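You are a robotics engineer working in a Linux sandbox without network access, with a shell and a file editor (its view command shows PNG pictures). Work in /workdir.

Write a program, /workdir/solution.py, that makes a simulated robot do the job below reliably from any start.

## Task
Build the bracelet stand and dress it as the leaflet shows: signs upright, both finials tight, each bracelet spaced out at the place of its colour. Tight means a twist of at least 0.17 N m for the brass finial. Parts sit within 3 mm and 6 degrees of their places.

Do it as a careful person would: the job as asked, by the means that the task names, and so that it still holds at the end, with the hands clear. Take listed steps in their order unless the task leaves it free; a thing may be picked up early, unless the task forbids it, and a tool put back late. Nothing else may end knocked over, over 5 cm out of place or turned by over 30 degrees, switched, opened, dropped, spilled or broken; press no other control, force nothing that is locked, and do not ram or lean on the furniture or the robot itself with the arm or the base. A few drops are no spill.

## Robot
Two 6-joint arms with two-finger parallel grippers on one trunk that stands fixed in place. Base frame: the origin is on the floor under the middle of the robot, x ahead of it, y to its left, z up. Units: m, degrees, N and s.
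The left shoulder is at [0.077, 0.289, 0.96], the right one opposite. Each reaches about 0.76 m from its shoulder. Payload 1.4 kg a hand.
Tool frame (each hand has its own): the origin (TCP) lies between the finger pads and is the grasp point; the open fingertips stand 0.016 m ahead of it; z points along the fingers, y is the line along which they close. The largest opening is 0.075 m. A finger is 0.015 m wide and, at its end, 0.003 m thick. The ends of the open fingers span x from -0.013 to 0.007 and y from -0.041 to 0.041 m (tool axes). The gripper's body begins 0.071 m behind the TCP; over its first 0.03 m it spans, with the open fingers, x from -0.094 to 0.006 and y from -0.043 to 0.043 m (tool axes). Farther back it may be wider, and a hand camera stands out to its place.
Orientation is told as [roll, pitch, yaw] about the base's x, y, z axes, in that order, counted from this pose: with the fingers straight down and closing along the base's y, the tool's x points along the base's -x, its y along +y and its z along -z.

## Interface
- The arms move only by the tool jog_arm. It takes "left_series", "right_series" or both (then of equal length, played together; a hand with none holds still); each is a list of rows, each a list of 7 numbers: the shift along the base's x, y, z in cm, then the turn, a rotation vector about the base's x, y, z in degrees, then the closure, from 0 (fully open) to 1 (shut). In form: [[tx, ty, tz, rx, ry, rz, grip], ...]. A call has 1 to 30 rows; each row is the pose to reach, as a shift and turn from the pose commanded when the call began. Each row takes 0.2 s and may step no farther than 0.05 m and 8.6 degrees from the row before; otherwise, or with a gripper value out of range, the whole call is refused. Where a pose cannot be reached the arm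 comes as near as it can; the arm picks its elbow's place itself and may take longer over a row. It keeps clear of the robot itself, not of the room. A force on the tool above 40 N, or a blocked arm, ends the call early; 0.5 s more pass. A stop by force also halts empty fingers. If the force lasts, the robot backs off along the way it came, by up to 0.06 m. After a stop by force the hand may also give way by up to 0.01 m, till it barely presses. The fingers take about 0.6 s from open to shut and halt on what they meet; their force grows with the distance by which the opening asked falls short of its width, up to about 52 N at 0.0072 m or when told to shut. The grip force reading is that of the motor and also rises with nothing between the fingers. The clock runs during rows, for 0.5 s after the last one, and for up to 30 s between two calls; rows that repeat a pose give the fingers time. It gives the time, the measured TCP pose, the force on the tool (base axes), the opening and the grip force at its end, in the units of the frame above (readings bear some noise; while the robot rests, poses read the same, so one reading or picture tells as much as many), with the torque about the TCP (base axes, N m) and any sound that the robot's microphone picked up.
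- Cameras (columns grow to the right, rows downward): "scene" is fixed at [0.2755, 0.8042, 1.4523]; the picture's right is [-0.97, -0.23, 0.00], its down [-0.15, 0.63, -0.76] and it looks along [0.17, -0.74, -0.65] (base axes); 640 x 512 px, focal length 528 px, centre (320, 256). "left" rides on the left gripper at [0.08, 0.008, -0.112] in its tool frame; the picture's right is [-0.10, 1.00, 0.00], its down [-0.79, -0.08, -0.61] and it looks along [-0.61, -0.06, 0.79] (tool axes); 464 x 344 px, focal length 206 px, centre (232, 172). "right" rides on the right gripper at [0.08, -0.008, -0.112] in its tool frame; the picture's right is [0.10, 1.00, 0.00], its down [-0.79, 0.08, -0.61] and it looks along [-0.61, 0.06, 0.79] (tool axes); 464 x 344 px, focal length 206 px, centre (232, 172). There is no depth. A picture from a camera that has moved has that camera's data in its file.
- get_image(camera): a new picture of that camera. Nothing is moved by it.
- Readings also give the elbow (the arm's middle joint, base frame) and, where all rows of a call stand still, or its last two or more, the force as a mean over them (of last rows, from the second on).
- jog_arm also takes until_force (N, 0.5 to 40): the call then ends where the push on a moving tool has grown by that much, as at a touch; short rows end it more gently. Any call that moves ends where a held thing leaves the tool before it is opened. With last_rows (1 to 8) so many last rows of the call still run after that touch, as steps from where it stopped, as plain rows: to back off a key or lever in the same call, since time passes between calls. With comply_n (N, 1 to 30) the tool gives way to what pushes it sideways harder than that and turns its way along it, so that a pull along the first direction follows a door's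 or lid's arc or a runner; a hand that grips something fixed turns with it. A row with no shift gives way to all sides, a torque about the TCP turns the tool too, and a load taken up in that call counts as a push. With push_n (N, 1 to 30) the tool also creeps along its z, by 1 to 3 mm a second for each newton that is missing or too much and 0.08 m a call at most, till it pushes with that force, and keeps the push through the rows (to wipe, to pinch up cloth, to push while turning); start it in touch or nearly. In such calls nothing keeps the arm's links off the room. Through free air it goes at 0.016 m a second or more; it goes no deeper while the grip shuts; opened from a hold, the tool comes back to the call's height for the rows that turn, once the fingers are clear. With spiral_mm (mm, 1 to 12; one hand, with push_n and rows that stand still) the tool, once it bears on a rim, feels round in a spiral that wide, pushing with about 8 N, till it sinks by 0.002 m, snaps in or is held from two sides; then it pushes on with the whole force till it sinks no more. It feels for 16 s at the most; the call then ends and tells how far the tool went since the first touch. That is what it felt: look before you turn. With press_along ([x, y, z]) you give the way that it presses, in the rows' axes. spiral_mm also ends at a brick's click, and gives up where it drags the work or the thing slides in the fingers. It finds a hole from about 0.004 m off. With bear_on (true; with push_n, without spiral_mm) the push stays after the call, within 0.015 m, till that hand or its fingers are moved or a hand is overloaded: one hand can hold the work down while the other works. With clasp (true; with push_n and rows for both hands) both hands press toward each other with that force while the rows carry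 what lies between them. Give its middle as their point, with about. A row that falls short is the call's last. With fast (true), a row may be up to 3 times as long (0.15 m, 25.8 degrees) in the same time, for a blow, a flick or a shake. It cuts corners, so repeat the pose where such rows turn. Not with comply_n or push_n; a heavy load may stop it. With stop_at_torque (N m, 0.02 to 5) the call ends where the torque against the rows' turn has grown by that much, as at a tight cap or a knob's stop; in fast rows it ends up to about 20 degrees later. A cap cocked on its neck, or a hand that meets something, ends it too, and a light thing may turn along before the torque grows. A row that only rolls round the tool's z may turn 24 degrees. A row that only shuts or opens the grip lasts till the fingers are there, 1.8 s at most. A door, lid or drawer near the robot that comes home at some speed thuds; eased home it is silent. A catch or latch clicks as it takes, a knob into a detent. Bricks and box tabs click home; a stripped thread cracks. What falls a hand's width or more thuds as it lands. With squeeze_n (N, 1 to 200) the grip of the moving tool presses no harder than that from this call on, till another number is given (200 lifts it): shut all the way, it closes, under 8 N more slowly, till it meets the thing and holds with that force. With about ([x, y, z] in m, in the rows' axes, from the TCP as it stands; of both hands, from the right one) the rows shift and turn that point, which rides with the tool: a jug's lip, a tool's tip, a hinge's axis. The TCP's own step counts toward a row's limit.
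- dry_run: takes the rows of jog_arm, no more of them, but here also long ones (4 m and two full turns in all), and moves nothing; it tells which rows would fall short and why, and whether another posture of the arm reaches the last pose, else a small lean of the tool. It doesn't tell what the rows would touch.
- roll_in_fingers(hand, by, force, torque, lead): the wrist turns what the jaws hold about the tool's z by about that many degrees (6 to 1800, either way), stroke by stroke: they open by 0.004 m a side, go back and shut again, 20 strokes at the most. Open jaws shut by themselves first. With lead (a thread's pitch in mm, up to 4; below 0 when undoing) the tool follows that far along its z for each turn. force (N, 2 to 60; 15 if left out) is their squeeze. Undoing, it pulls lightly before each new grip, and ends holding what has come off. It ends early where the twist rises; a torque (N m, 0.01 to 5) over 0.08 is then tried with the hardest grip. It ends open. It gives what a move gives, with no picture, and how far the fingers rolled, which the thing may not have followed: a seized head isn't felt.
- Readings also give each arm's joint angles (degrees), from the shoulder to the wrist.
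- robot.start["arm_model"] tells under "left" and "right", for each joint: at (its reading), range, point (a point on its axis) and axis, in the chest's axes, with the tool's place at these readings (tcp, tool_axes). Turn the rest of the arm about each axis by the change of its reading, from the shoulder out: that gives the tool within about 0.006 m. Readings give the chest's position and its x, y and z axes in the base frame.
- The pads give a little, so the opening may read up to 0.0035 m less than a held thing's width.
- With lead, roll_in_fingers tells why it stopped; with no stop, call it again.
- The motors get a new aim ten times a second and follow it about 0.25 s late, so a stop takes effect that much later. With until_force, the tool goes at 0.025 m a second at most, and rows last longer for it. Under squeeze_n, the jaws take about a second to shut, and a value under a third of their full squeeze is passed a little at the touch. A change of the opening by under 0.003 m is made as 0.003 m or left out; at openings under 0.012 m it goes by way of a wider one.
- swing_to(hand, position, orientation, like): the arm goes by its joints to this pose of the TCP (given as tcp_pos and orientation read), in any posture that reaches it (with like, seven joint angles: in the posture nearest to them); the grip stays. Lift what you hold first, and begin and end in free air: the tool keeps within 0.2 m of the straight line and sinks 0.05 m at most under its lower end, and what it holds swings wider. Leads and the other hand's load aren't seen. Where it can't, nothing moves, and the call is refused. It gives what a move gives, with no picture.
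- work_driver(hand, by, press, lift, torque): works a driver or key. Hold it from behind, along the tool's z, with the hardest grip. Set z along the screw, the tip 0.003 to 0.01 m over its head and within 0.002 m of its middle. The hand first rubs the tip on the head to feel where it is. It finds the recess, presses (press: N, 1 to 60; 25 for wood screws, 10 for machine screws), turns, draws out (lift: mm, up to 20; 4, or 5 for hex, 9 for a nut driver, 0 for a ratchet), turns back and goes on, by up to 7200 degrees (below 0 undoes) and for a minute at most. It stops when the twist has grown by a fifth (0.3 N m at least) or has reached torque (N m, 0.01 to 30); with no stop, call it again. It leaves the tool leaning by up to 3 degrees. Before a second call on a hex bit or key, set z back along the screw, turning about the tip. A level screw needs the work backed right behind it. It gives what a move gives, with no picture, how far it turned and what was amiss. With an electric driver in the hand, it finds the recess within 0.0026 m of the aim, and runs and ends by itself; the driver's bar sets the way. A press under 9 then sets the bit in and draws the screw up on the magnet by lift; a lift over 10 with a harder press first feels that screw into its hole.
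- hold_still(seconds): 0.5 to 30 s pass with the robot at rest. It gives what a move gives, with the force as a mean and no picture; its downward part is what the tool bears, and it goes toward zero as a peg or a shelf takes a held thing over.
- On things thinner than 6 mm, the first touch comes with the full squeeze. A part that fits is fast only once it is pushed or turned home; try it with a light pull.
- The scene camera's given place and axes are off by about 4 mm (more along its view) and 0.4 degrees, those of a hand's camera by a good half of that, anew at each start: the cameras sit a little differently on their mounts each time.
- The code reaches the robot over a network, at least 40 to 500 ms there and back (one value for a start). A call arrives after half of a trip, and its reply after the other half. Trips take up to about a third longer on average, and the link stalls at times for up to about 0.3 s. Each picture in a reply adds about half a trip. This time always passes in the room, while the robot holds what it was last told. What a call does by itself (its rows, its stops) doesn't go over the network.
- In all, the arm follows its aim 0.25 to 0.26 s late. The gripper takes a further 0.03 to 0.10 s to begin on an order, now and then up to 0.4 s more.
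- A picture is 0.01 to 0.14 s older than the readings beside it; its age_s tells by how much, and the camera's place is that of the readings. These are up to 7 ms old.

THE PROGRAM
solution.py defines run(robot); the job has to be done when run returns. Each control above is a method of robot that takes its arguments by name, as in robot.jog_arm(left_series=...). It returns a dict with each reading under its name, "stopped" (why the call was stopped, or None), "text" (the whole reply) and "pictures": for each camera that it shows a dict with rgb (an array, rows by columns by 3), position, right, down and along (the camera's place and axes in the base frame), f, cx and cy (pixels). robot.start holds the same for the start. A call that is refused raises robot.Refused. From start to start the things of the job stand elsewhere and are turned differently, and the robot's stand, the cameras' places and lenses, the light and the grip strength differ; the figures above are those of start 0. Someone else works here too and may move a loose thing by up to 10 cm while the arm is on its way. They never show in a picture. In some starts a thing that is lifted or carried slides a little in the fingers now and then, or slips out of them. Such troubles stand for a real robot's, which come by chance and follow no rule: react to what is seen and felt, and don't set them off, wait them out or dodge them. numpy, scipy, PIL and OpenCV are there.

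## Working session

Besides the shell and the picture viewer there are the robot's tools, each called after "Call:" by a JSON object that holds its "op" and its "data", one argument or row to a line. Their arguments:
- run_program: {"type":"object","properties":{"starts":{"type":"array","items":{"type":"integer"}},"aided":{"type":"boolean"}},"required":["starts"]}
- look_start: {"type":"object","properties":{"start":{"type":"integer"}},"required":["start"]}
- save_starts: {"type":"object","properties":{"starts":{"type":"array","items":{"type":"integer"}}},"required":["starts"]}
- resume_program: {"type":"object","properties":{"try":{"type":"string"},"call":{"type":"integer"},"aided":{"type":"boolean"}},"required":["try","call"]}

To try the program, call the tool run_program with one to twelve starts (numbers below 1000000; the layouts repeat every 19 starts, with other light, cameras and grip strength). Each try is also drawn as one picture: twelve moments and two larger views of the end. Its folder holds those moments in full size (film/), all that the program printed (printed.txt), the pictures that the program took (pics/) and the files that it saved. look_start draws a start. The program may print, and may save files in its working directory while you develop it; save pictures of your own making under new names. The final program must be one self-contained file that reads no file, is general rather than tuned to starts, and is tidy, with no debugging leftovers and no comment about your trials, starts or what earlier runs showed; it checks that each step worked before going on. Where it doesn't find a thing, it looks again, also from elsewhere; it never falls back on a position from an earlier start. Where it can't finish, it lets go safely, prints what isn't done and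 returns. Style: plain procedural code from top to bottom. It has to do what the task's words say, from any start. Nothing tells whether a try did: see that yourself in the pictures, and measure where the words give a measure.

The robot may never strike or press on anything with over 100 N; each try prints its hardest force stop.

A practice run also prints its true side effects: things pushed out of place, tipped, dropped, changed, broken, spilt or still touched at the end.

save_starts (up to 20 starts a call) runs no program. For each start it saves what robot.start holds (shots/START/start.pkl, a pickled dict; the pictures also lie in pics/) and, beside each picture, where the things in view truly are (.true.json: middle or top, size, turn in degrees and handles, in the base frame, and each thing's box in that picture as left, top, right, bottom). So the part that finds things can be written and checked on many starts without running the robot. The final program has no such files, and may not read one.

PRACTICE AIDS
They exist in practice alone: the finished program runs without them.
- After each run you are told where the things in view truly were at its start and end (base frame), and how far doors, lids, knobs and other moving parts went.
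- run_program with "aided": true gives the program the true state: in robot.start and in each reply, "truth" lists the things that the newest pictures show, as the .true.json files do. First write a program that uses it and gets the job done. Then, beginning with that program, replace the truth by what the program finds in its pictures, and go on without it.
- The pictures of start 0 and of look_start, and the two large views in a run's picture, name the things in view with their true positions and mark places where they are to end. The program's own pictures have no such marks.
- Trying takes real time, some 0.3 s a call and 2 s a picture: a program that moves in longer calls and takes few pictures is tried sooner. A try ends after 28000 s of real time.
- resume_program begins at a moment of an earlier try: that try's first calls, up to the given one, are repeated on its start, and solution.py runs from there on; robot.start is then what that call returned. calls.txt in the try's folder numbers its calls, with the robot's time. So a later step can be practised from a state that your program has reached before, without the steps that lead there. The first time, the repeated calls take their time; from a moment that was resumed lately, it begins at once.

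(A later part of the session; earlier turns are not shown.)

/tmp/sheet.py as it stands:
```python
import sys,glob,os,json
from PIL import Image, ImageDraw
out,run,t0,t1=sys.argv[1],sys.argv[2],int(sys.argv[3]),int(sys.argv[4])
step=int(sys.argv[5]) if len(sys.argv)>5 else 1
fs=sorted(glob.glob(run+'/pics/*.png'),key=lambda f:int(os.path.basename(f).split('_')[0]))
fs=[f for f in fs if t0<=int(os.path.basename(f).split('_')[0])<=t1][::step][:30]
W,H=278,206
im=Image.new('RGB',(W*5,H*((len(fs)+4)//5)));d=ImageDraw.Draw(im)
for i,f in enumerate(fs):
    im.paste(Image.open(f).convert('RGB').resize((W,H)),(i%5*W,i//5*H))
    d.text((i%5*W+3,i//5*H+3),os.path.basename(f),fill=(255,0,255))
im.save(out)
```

```bash
cd /workdir; python3 /tmp/sheet.py /tmp/a.png runs/074_start165 570 680; python3 /tmp/sheet.py /tmp/b.png runs/074_start165 745 860; python3 /tmp/sheet.py /tmp/c.png runs/074_start161 515 620;  python3 /tmp/sheet.py /tmp/d.png runs/073_start157 630 730; python3 /tmp/sheet.py /tmp/e.png runs/074_start165 1150 1420 4
```

```text
(no output)
```

View /tmp/a.png

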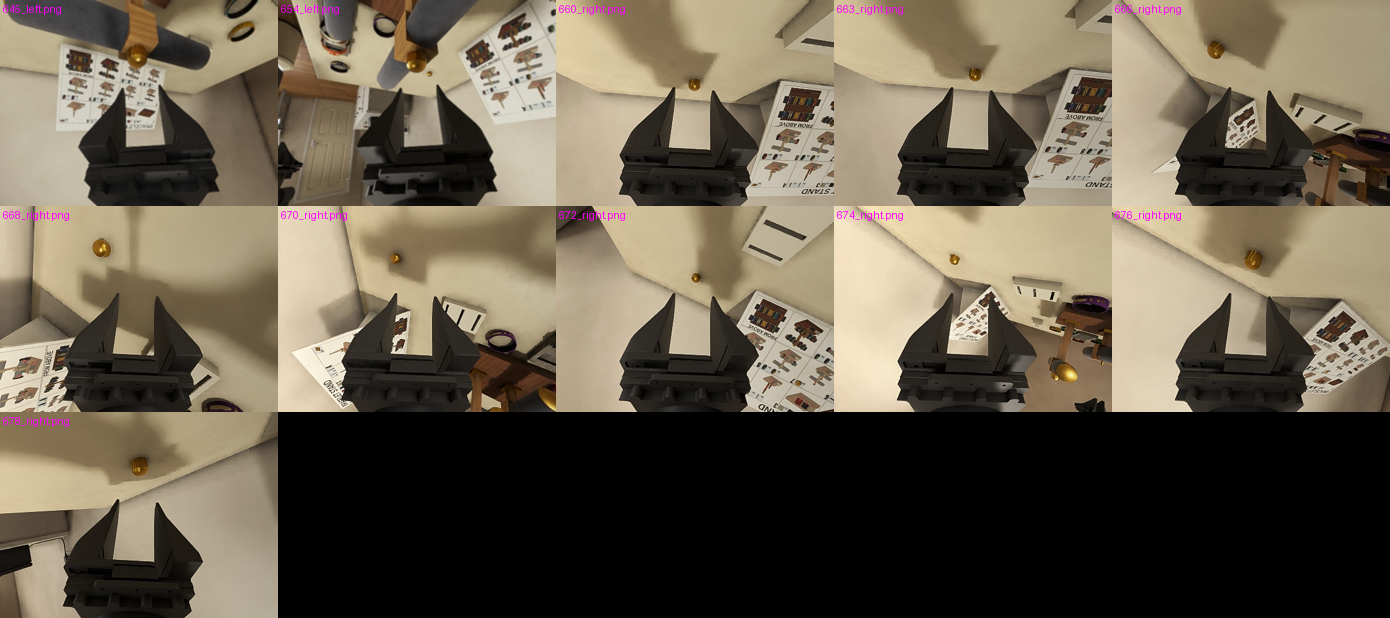

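View /tmp/b.png

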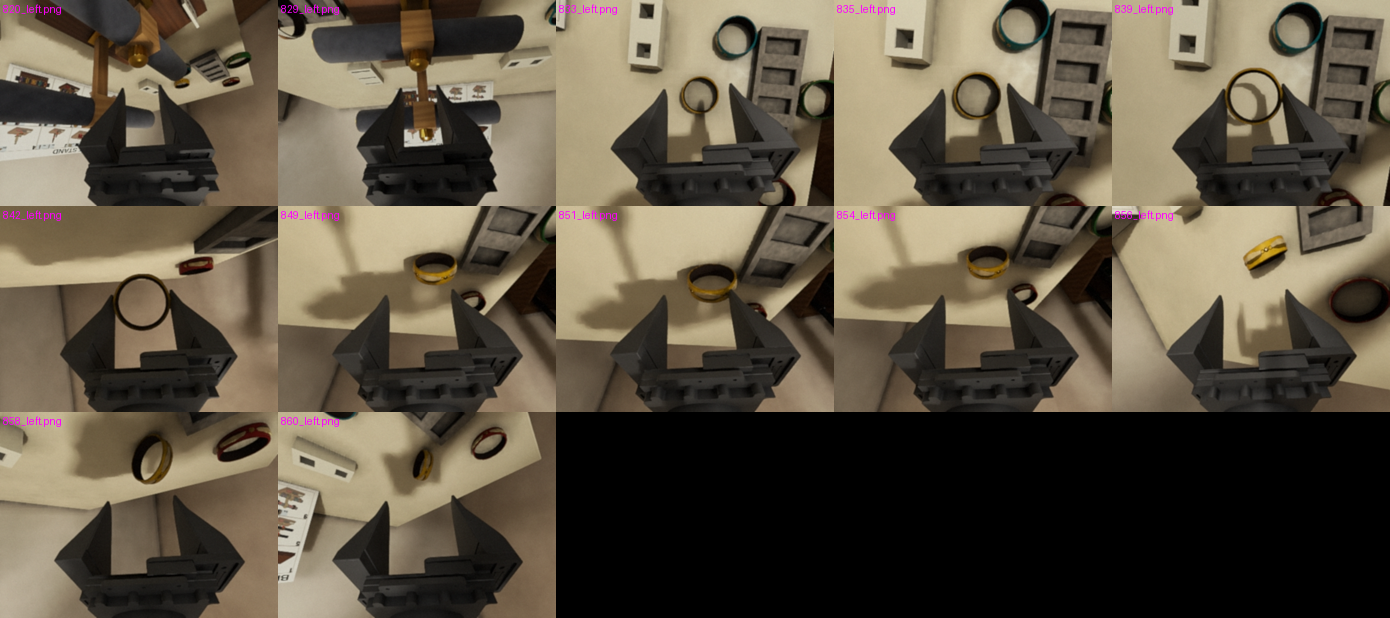

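View /tmp/c.png

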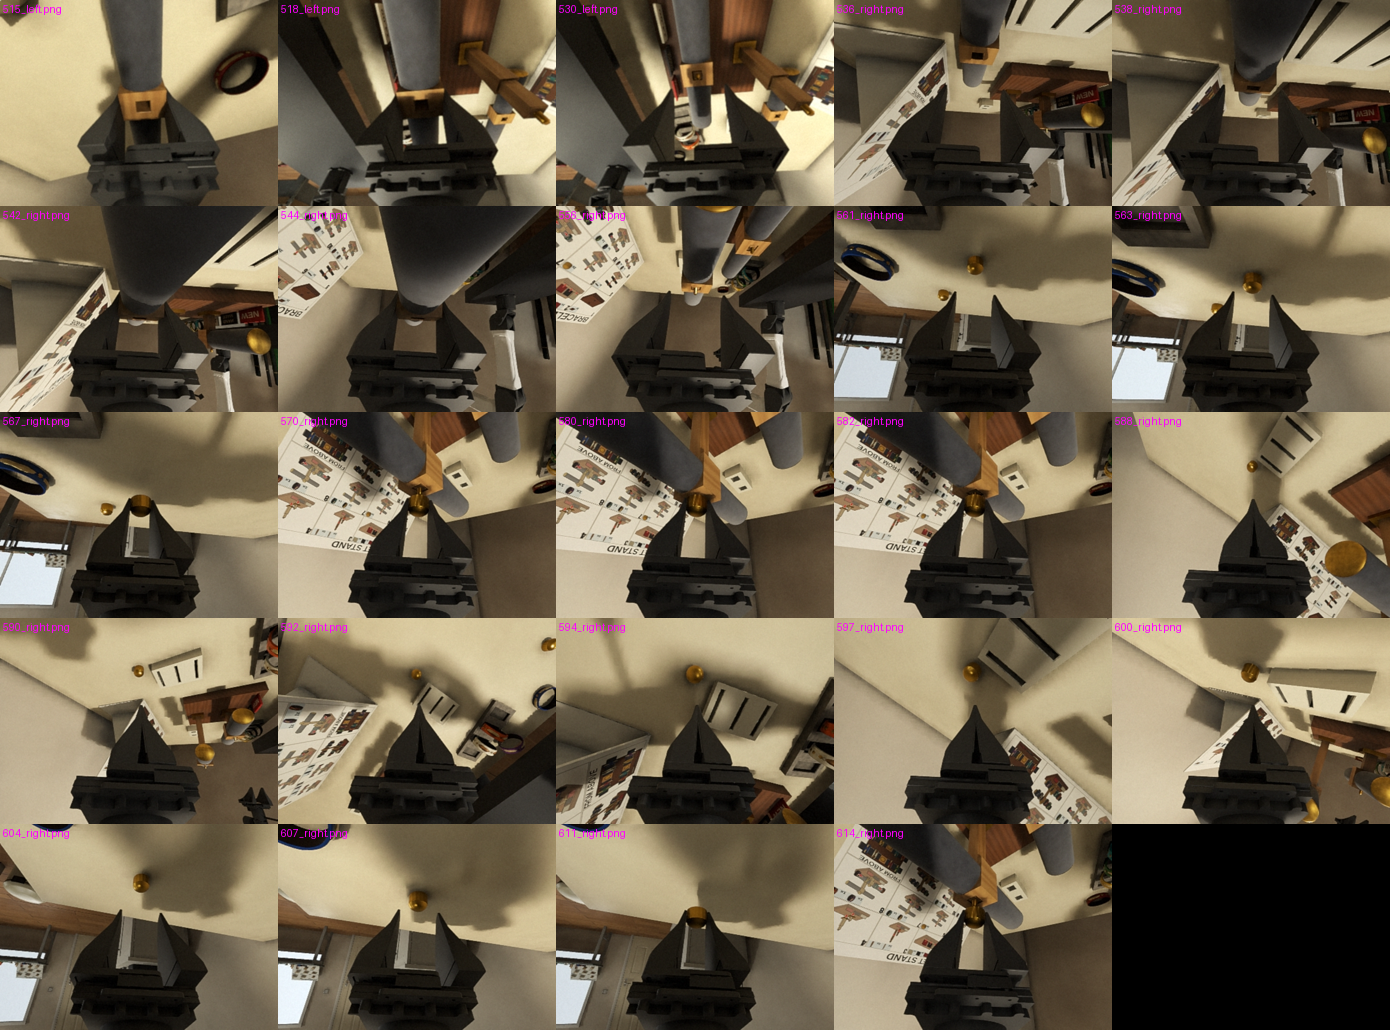

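View /tmp/d.png

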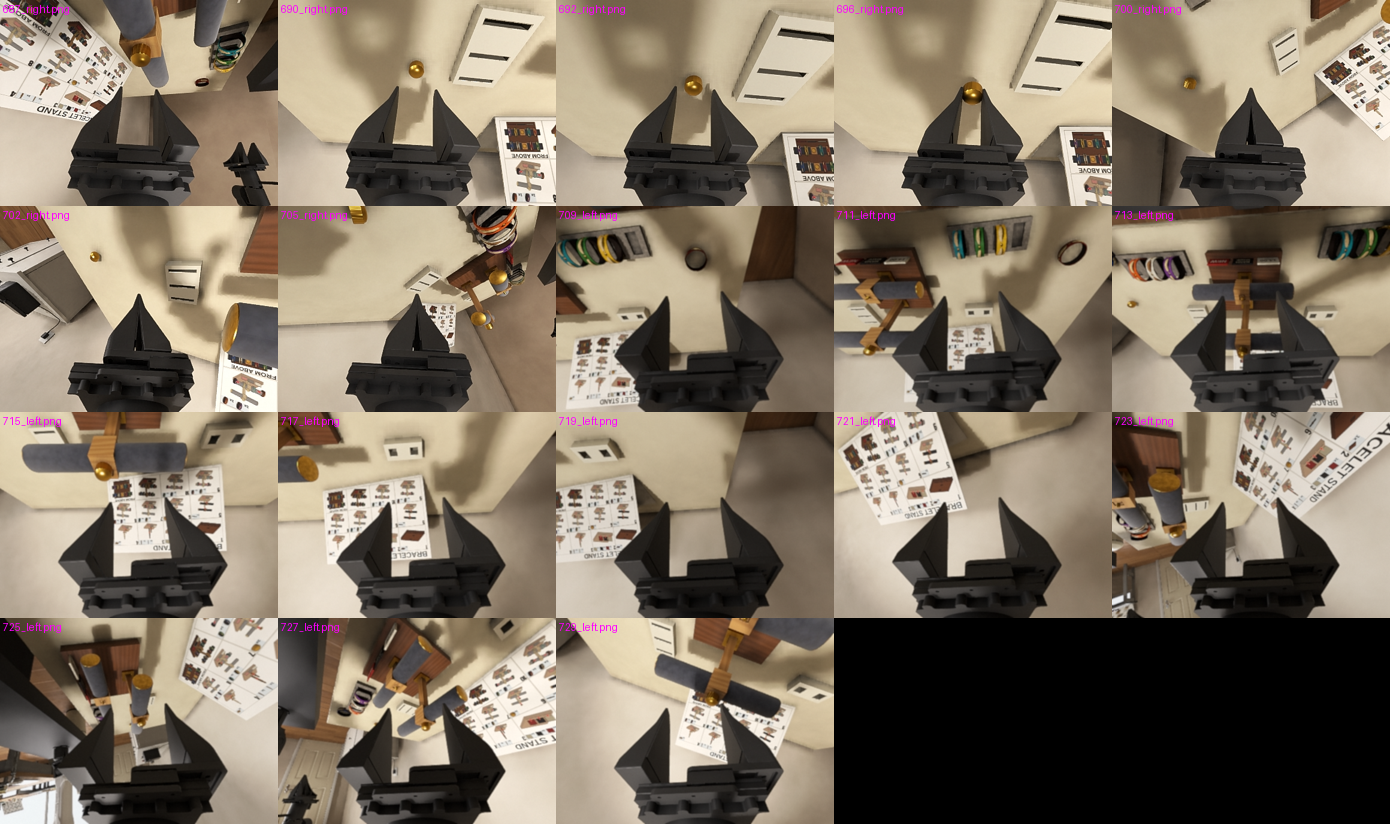

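View /tmp/e.png

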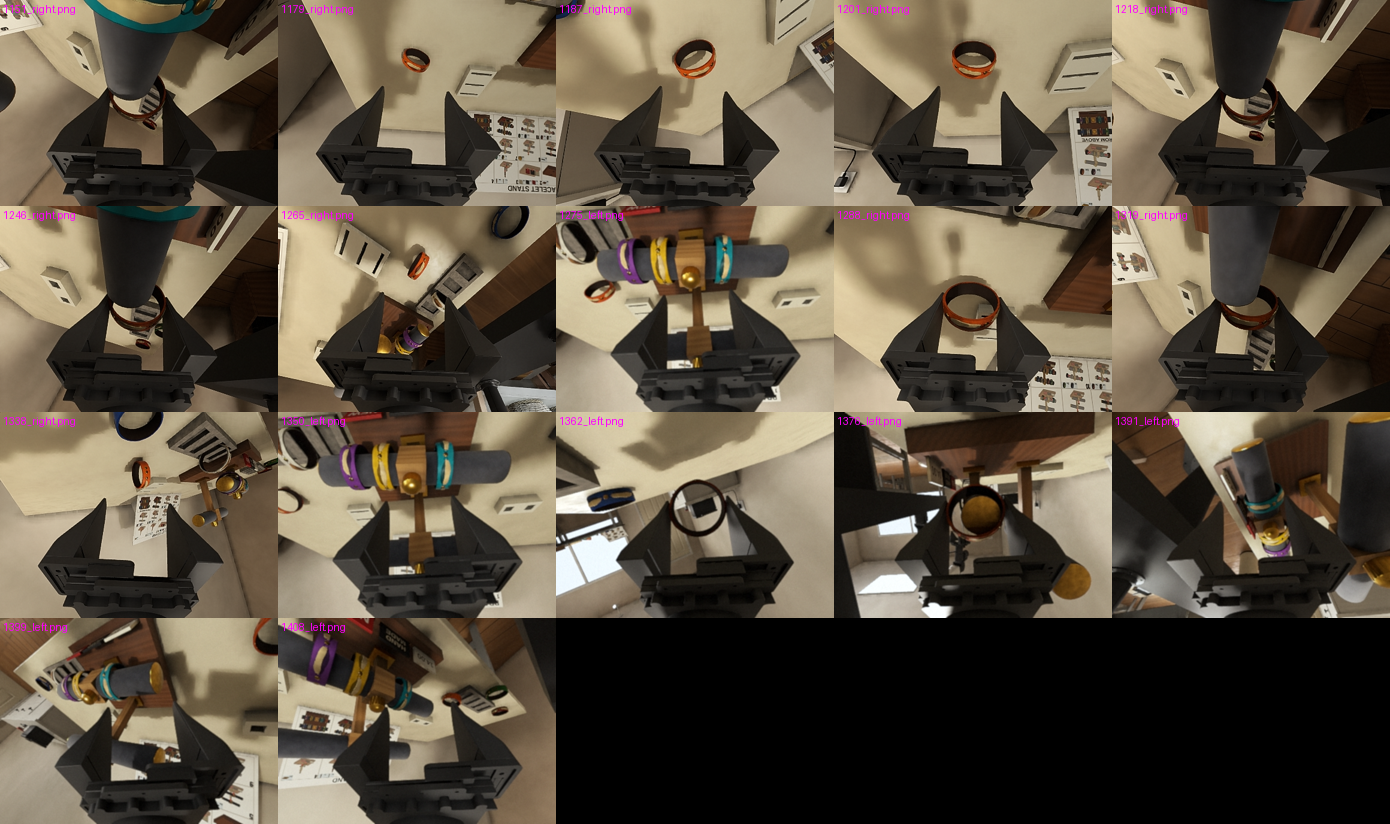

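```bash
cd /workdir; python3 /tmp/sheet.py /tmp/f.png runs/074_start165 1372 1500; python3 /tmp/sheet.py /tmp/g.png runs/074_start164 160 260;  awk '$1>=1290 && $1<=1352' runs/074_start165/calls.txt | awk '{printf "%s:%d:%s ", $1,$2,substr($4,1,3)} END{print ""}'
```

```text
1290:3302:get 1291:3313:jog 1292:3319:jog 1293:3324:jog 1294:3324:get 1295:3326:jog 1296:3329:jog 1297:3329:get 1298:3332:jog 1299:3334:jog 1300:3334:get 1301:3337:jog 1302:3340:jog 1303:3340:get 1304:3343:jog 1305:3346:jog 1306:3346:get 1307:3349:jog 1308:3352:jog 1309:3352:get 1310:3355:jog 1311:3358:jog 1312:3358:get 1313:3362:jog 1314:3363:jog 1315:3364:jog 1316:3367:jog 1317:3373:jog 1318:3373:get 1319:3380:jog 1320:3380:get 1321:3386:jog 1322:3386:get 1323:3389:jog 1324:3389:get 1325:3395:jog 1326:3395:get 1327:3400:jog 1328:3405:jog 1329:3405:get 1330:3411:jog 1331:3411:get 1332:3417:jog 1333:3417:get 1334:3423:jog 1335:3423:get 1336:3431:jog 1337:3436:jog 1338:3440:jog 1339:3444:jog 1340:3444:get 1341:3448:jog 1342:3452:jog 1343:3452:get 1344:3458:jog 1345:3463:jog 1346:3464:get 1347:3473:jog 1348:3477:jog 1349:3482:jog 1350:3482:get 1351:3486:jog 1352:3486:get 
```

View /tmp/f.png

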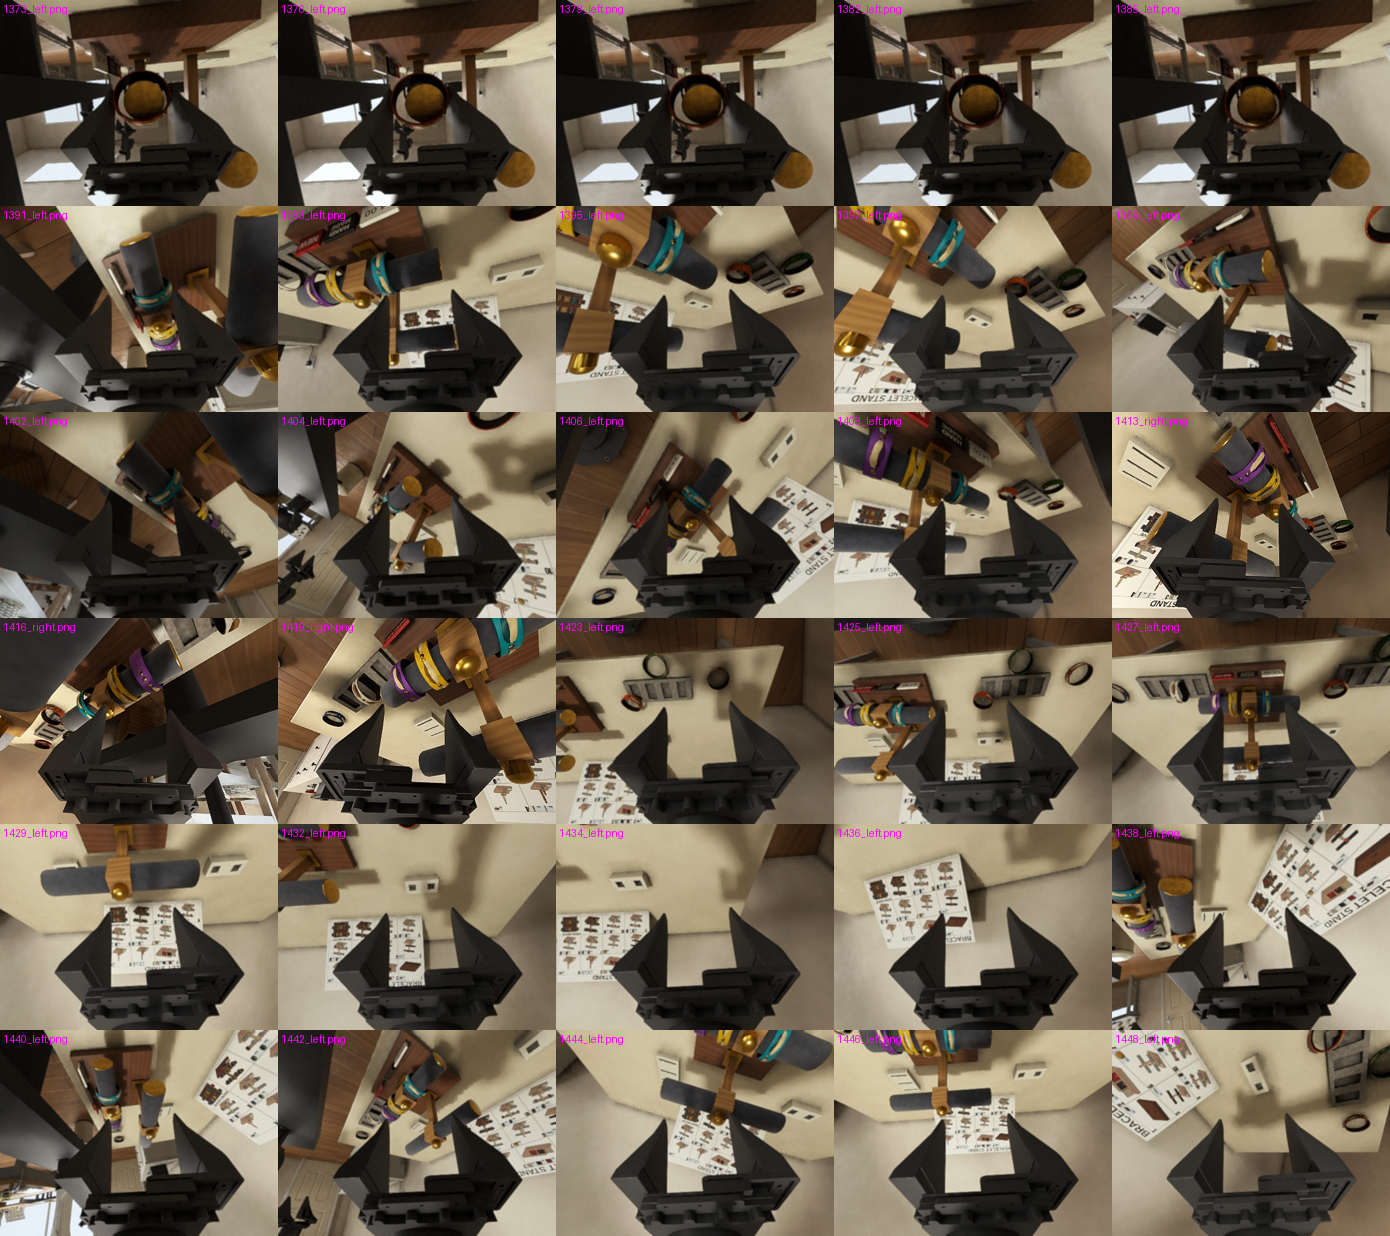

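View /tmp/g.png

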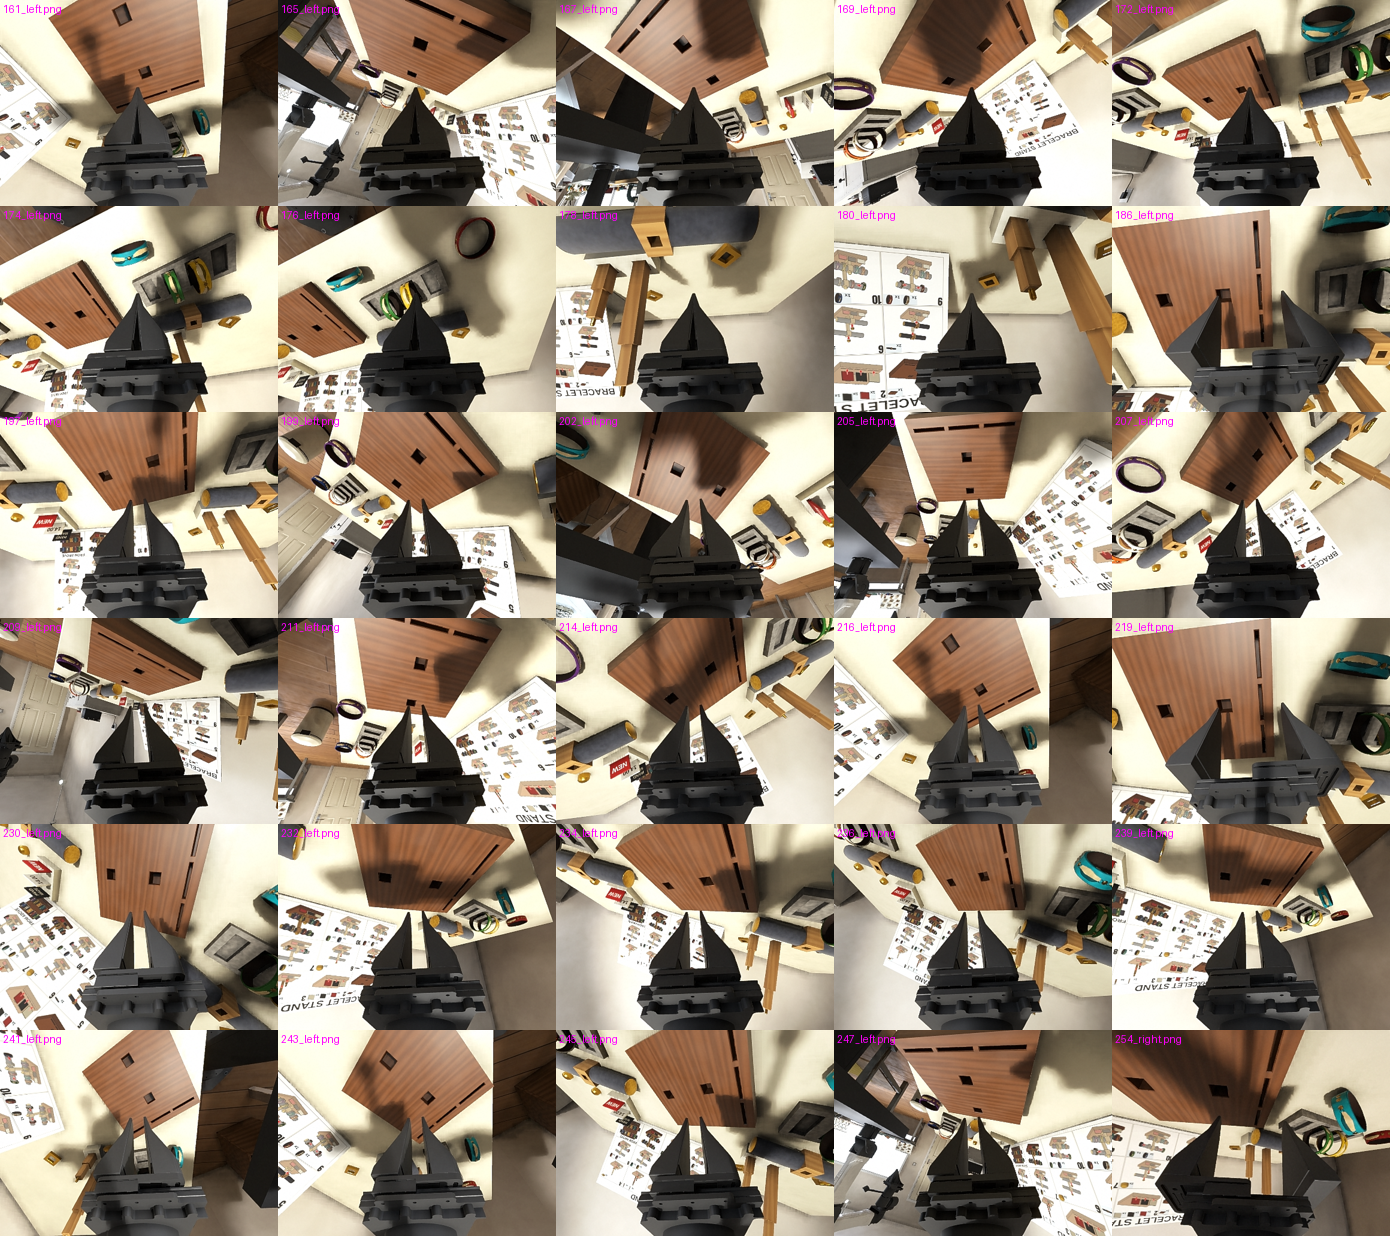

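```bash
cd /workdir; for r in runs/073_start15* runs/074_start1*; do cmp -s solution.py $r/solution.py && echo -n "same "; done; echo; python3 -m py_compile solution.py && echo compiles; grep -n -i -E "open\(|pickle|truth|dbg|debug|imwrite|\.save\(|start [0-9]|earlier run|todo:" solution.py | head; grep -n "^import\|^from" solution.py; wc -l solution.py; grep -n "0\.27\|TIGHT" solution.py | head
```

```text
same same same same same same same same same same same same same same 
compiles
3:import numpy as np
4:import cv2
5:from scipy.optimize import least_squares, linear_sum_assignment
6:from scipy.sparse.csgraph import dijkstra
7:from scipy.spatial.transform import Rotation
2832 solution.py
172:    "brass": (0.27, -0.68, -0.9, 0.08, 0.22, 0.4),
1542:        spots = [[TABLE[0, 0] + x, SIDE[hand] * y, TABLE_Z] for x, y in ((0.1, 0.2), (0.1, 0.33), (0.1, 0.46), (0.36, 0.45), (0.42, 0.27))]
1543:        views += circle(robot, hand, base[:3, 3], 0.23, 6, ["base"]) + [look_at(robot, hand, np.array(spot), 0.27) for spot in spots]
2474:TIGHT, TWIST_FRICTION = 0.17, 0.1
2551:                step["resisted"] += step["turns"] > 5.5 and arm["twist"] > TIGHT + TWIST_FRICTION
```

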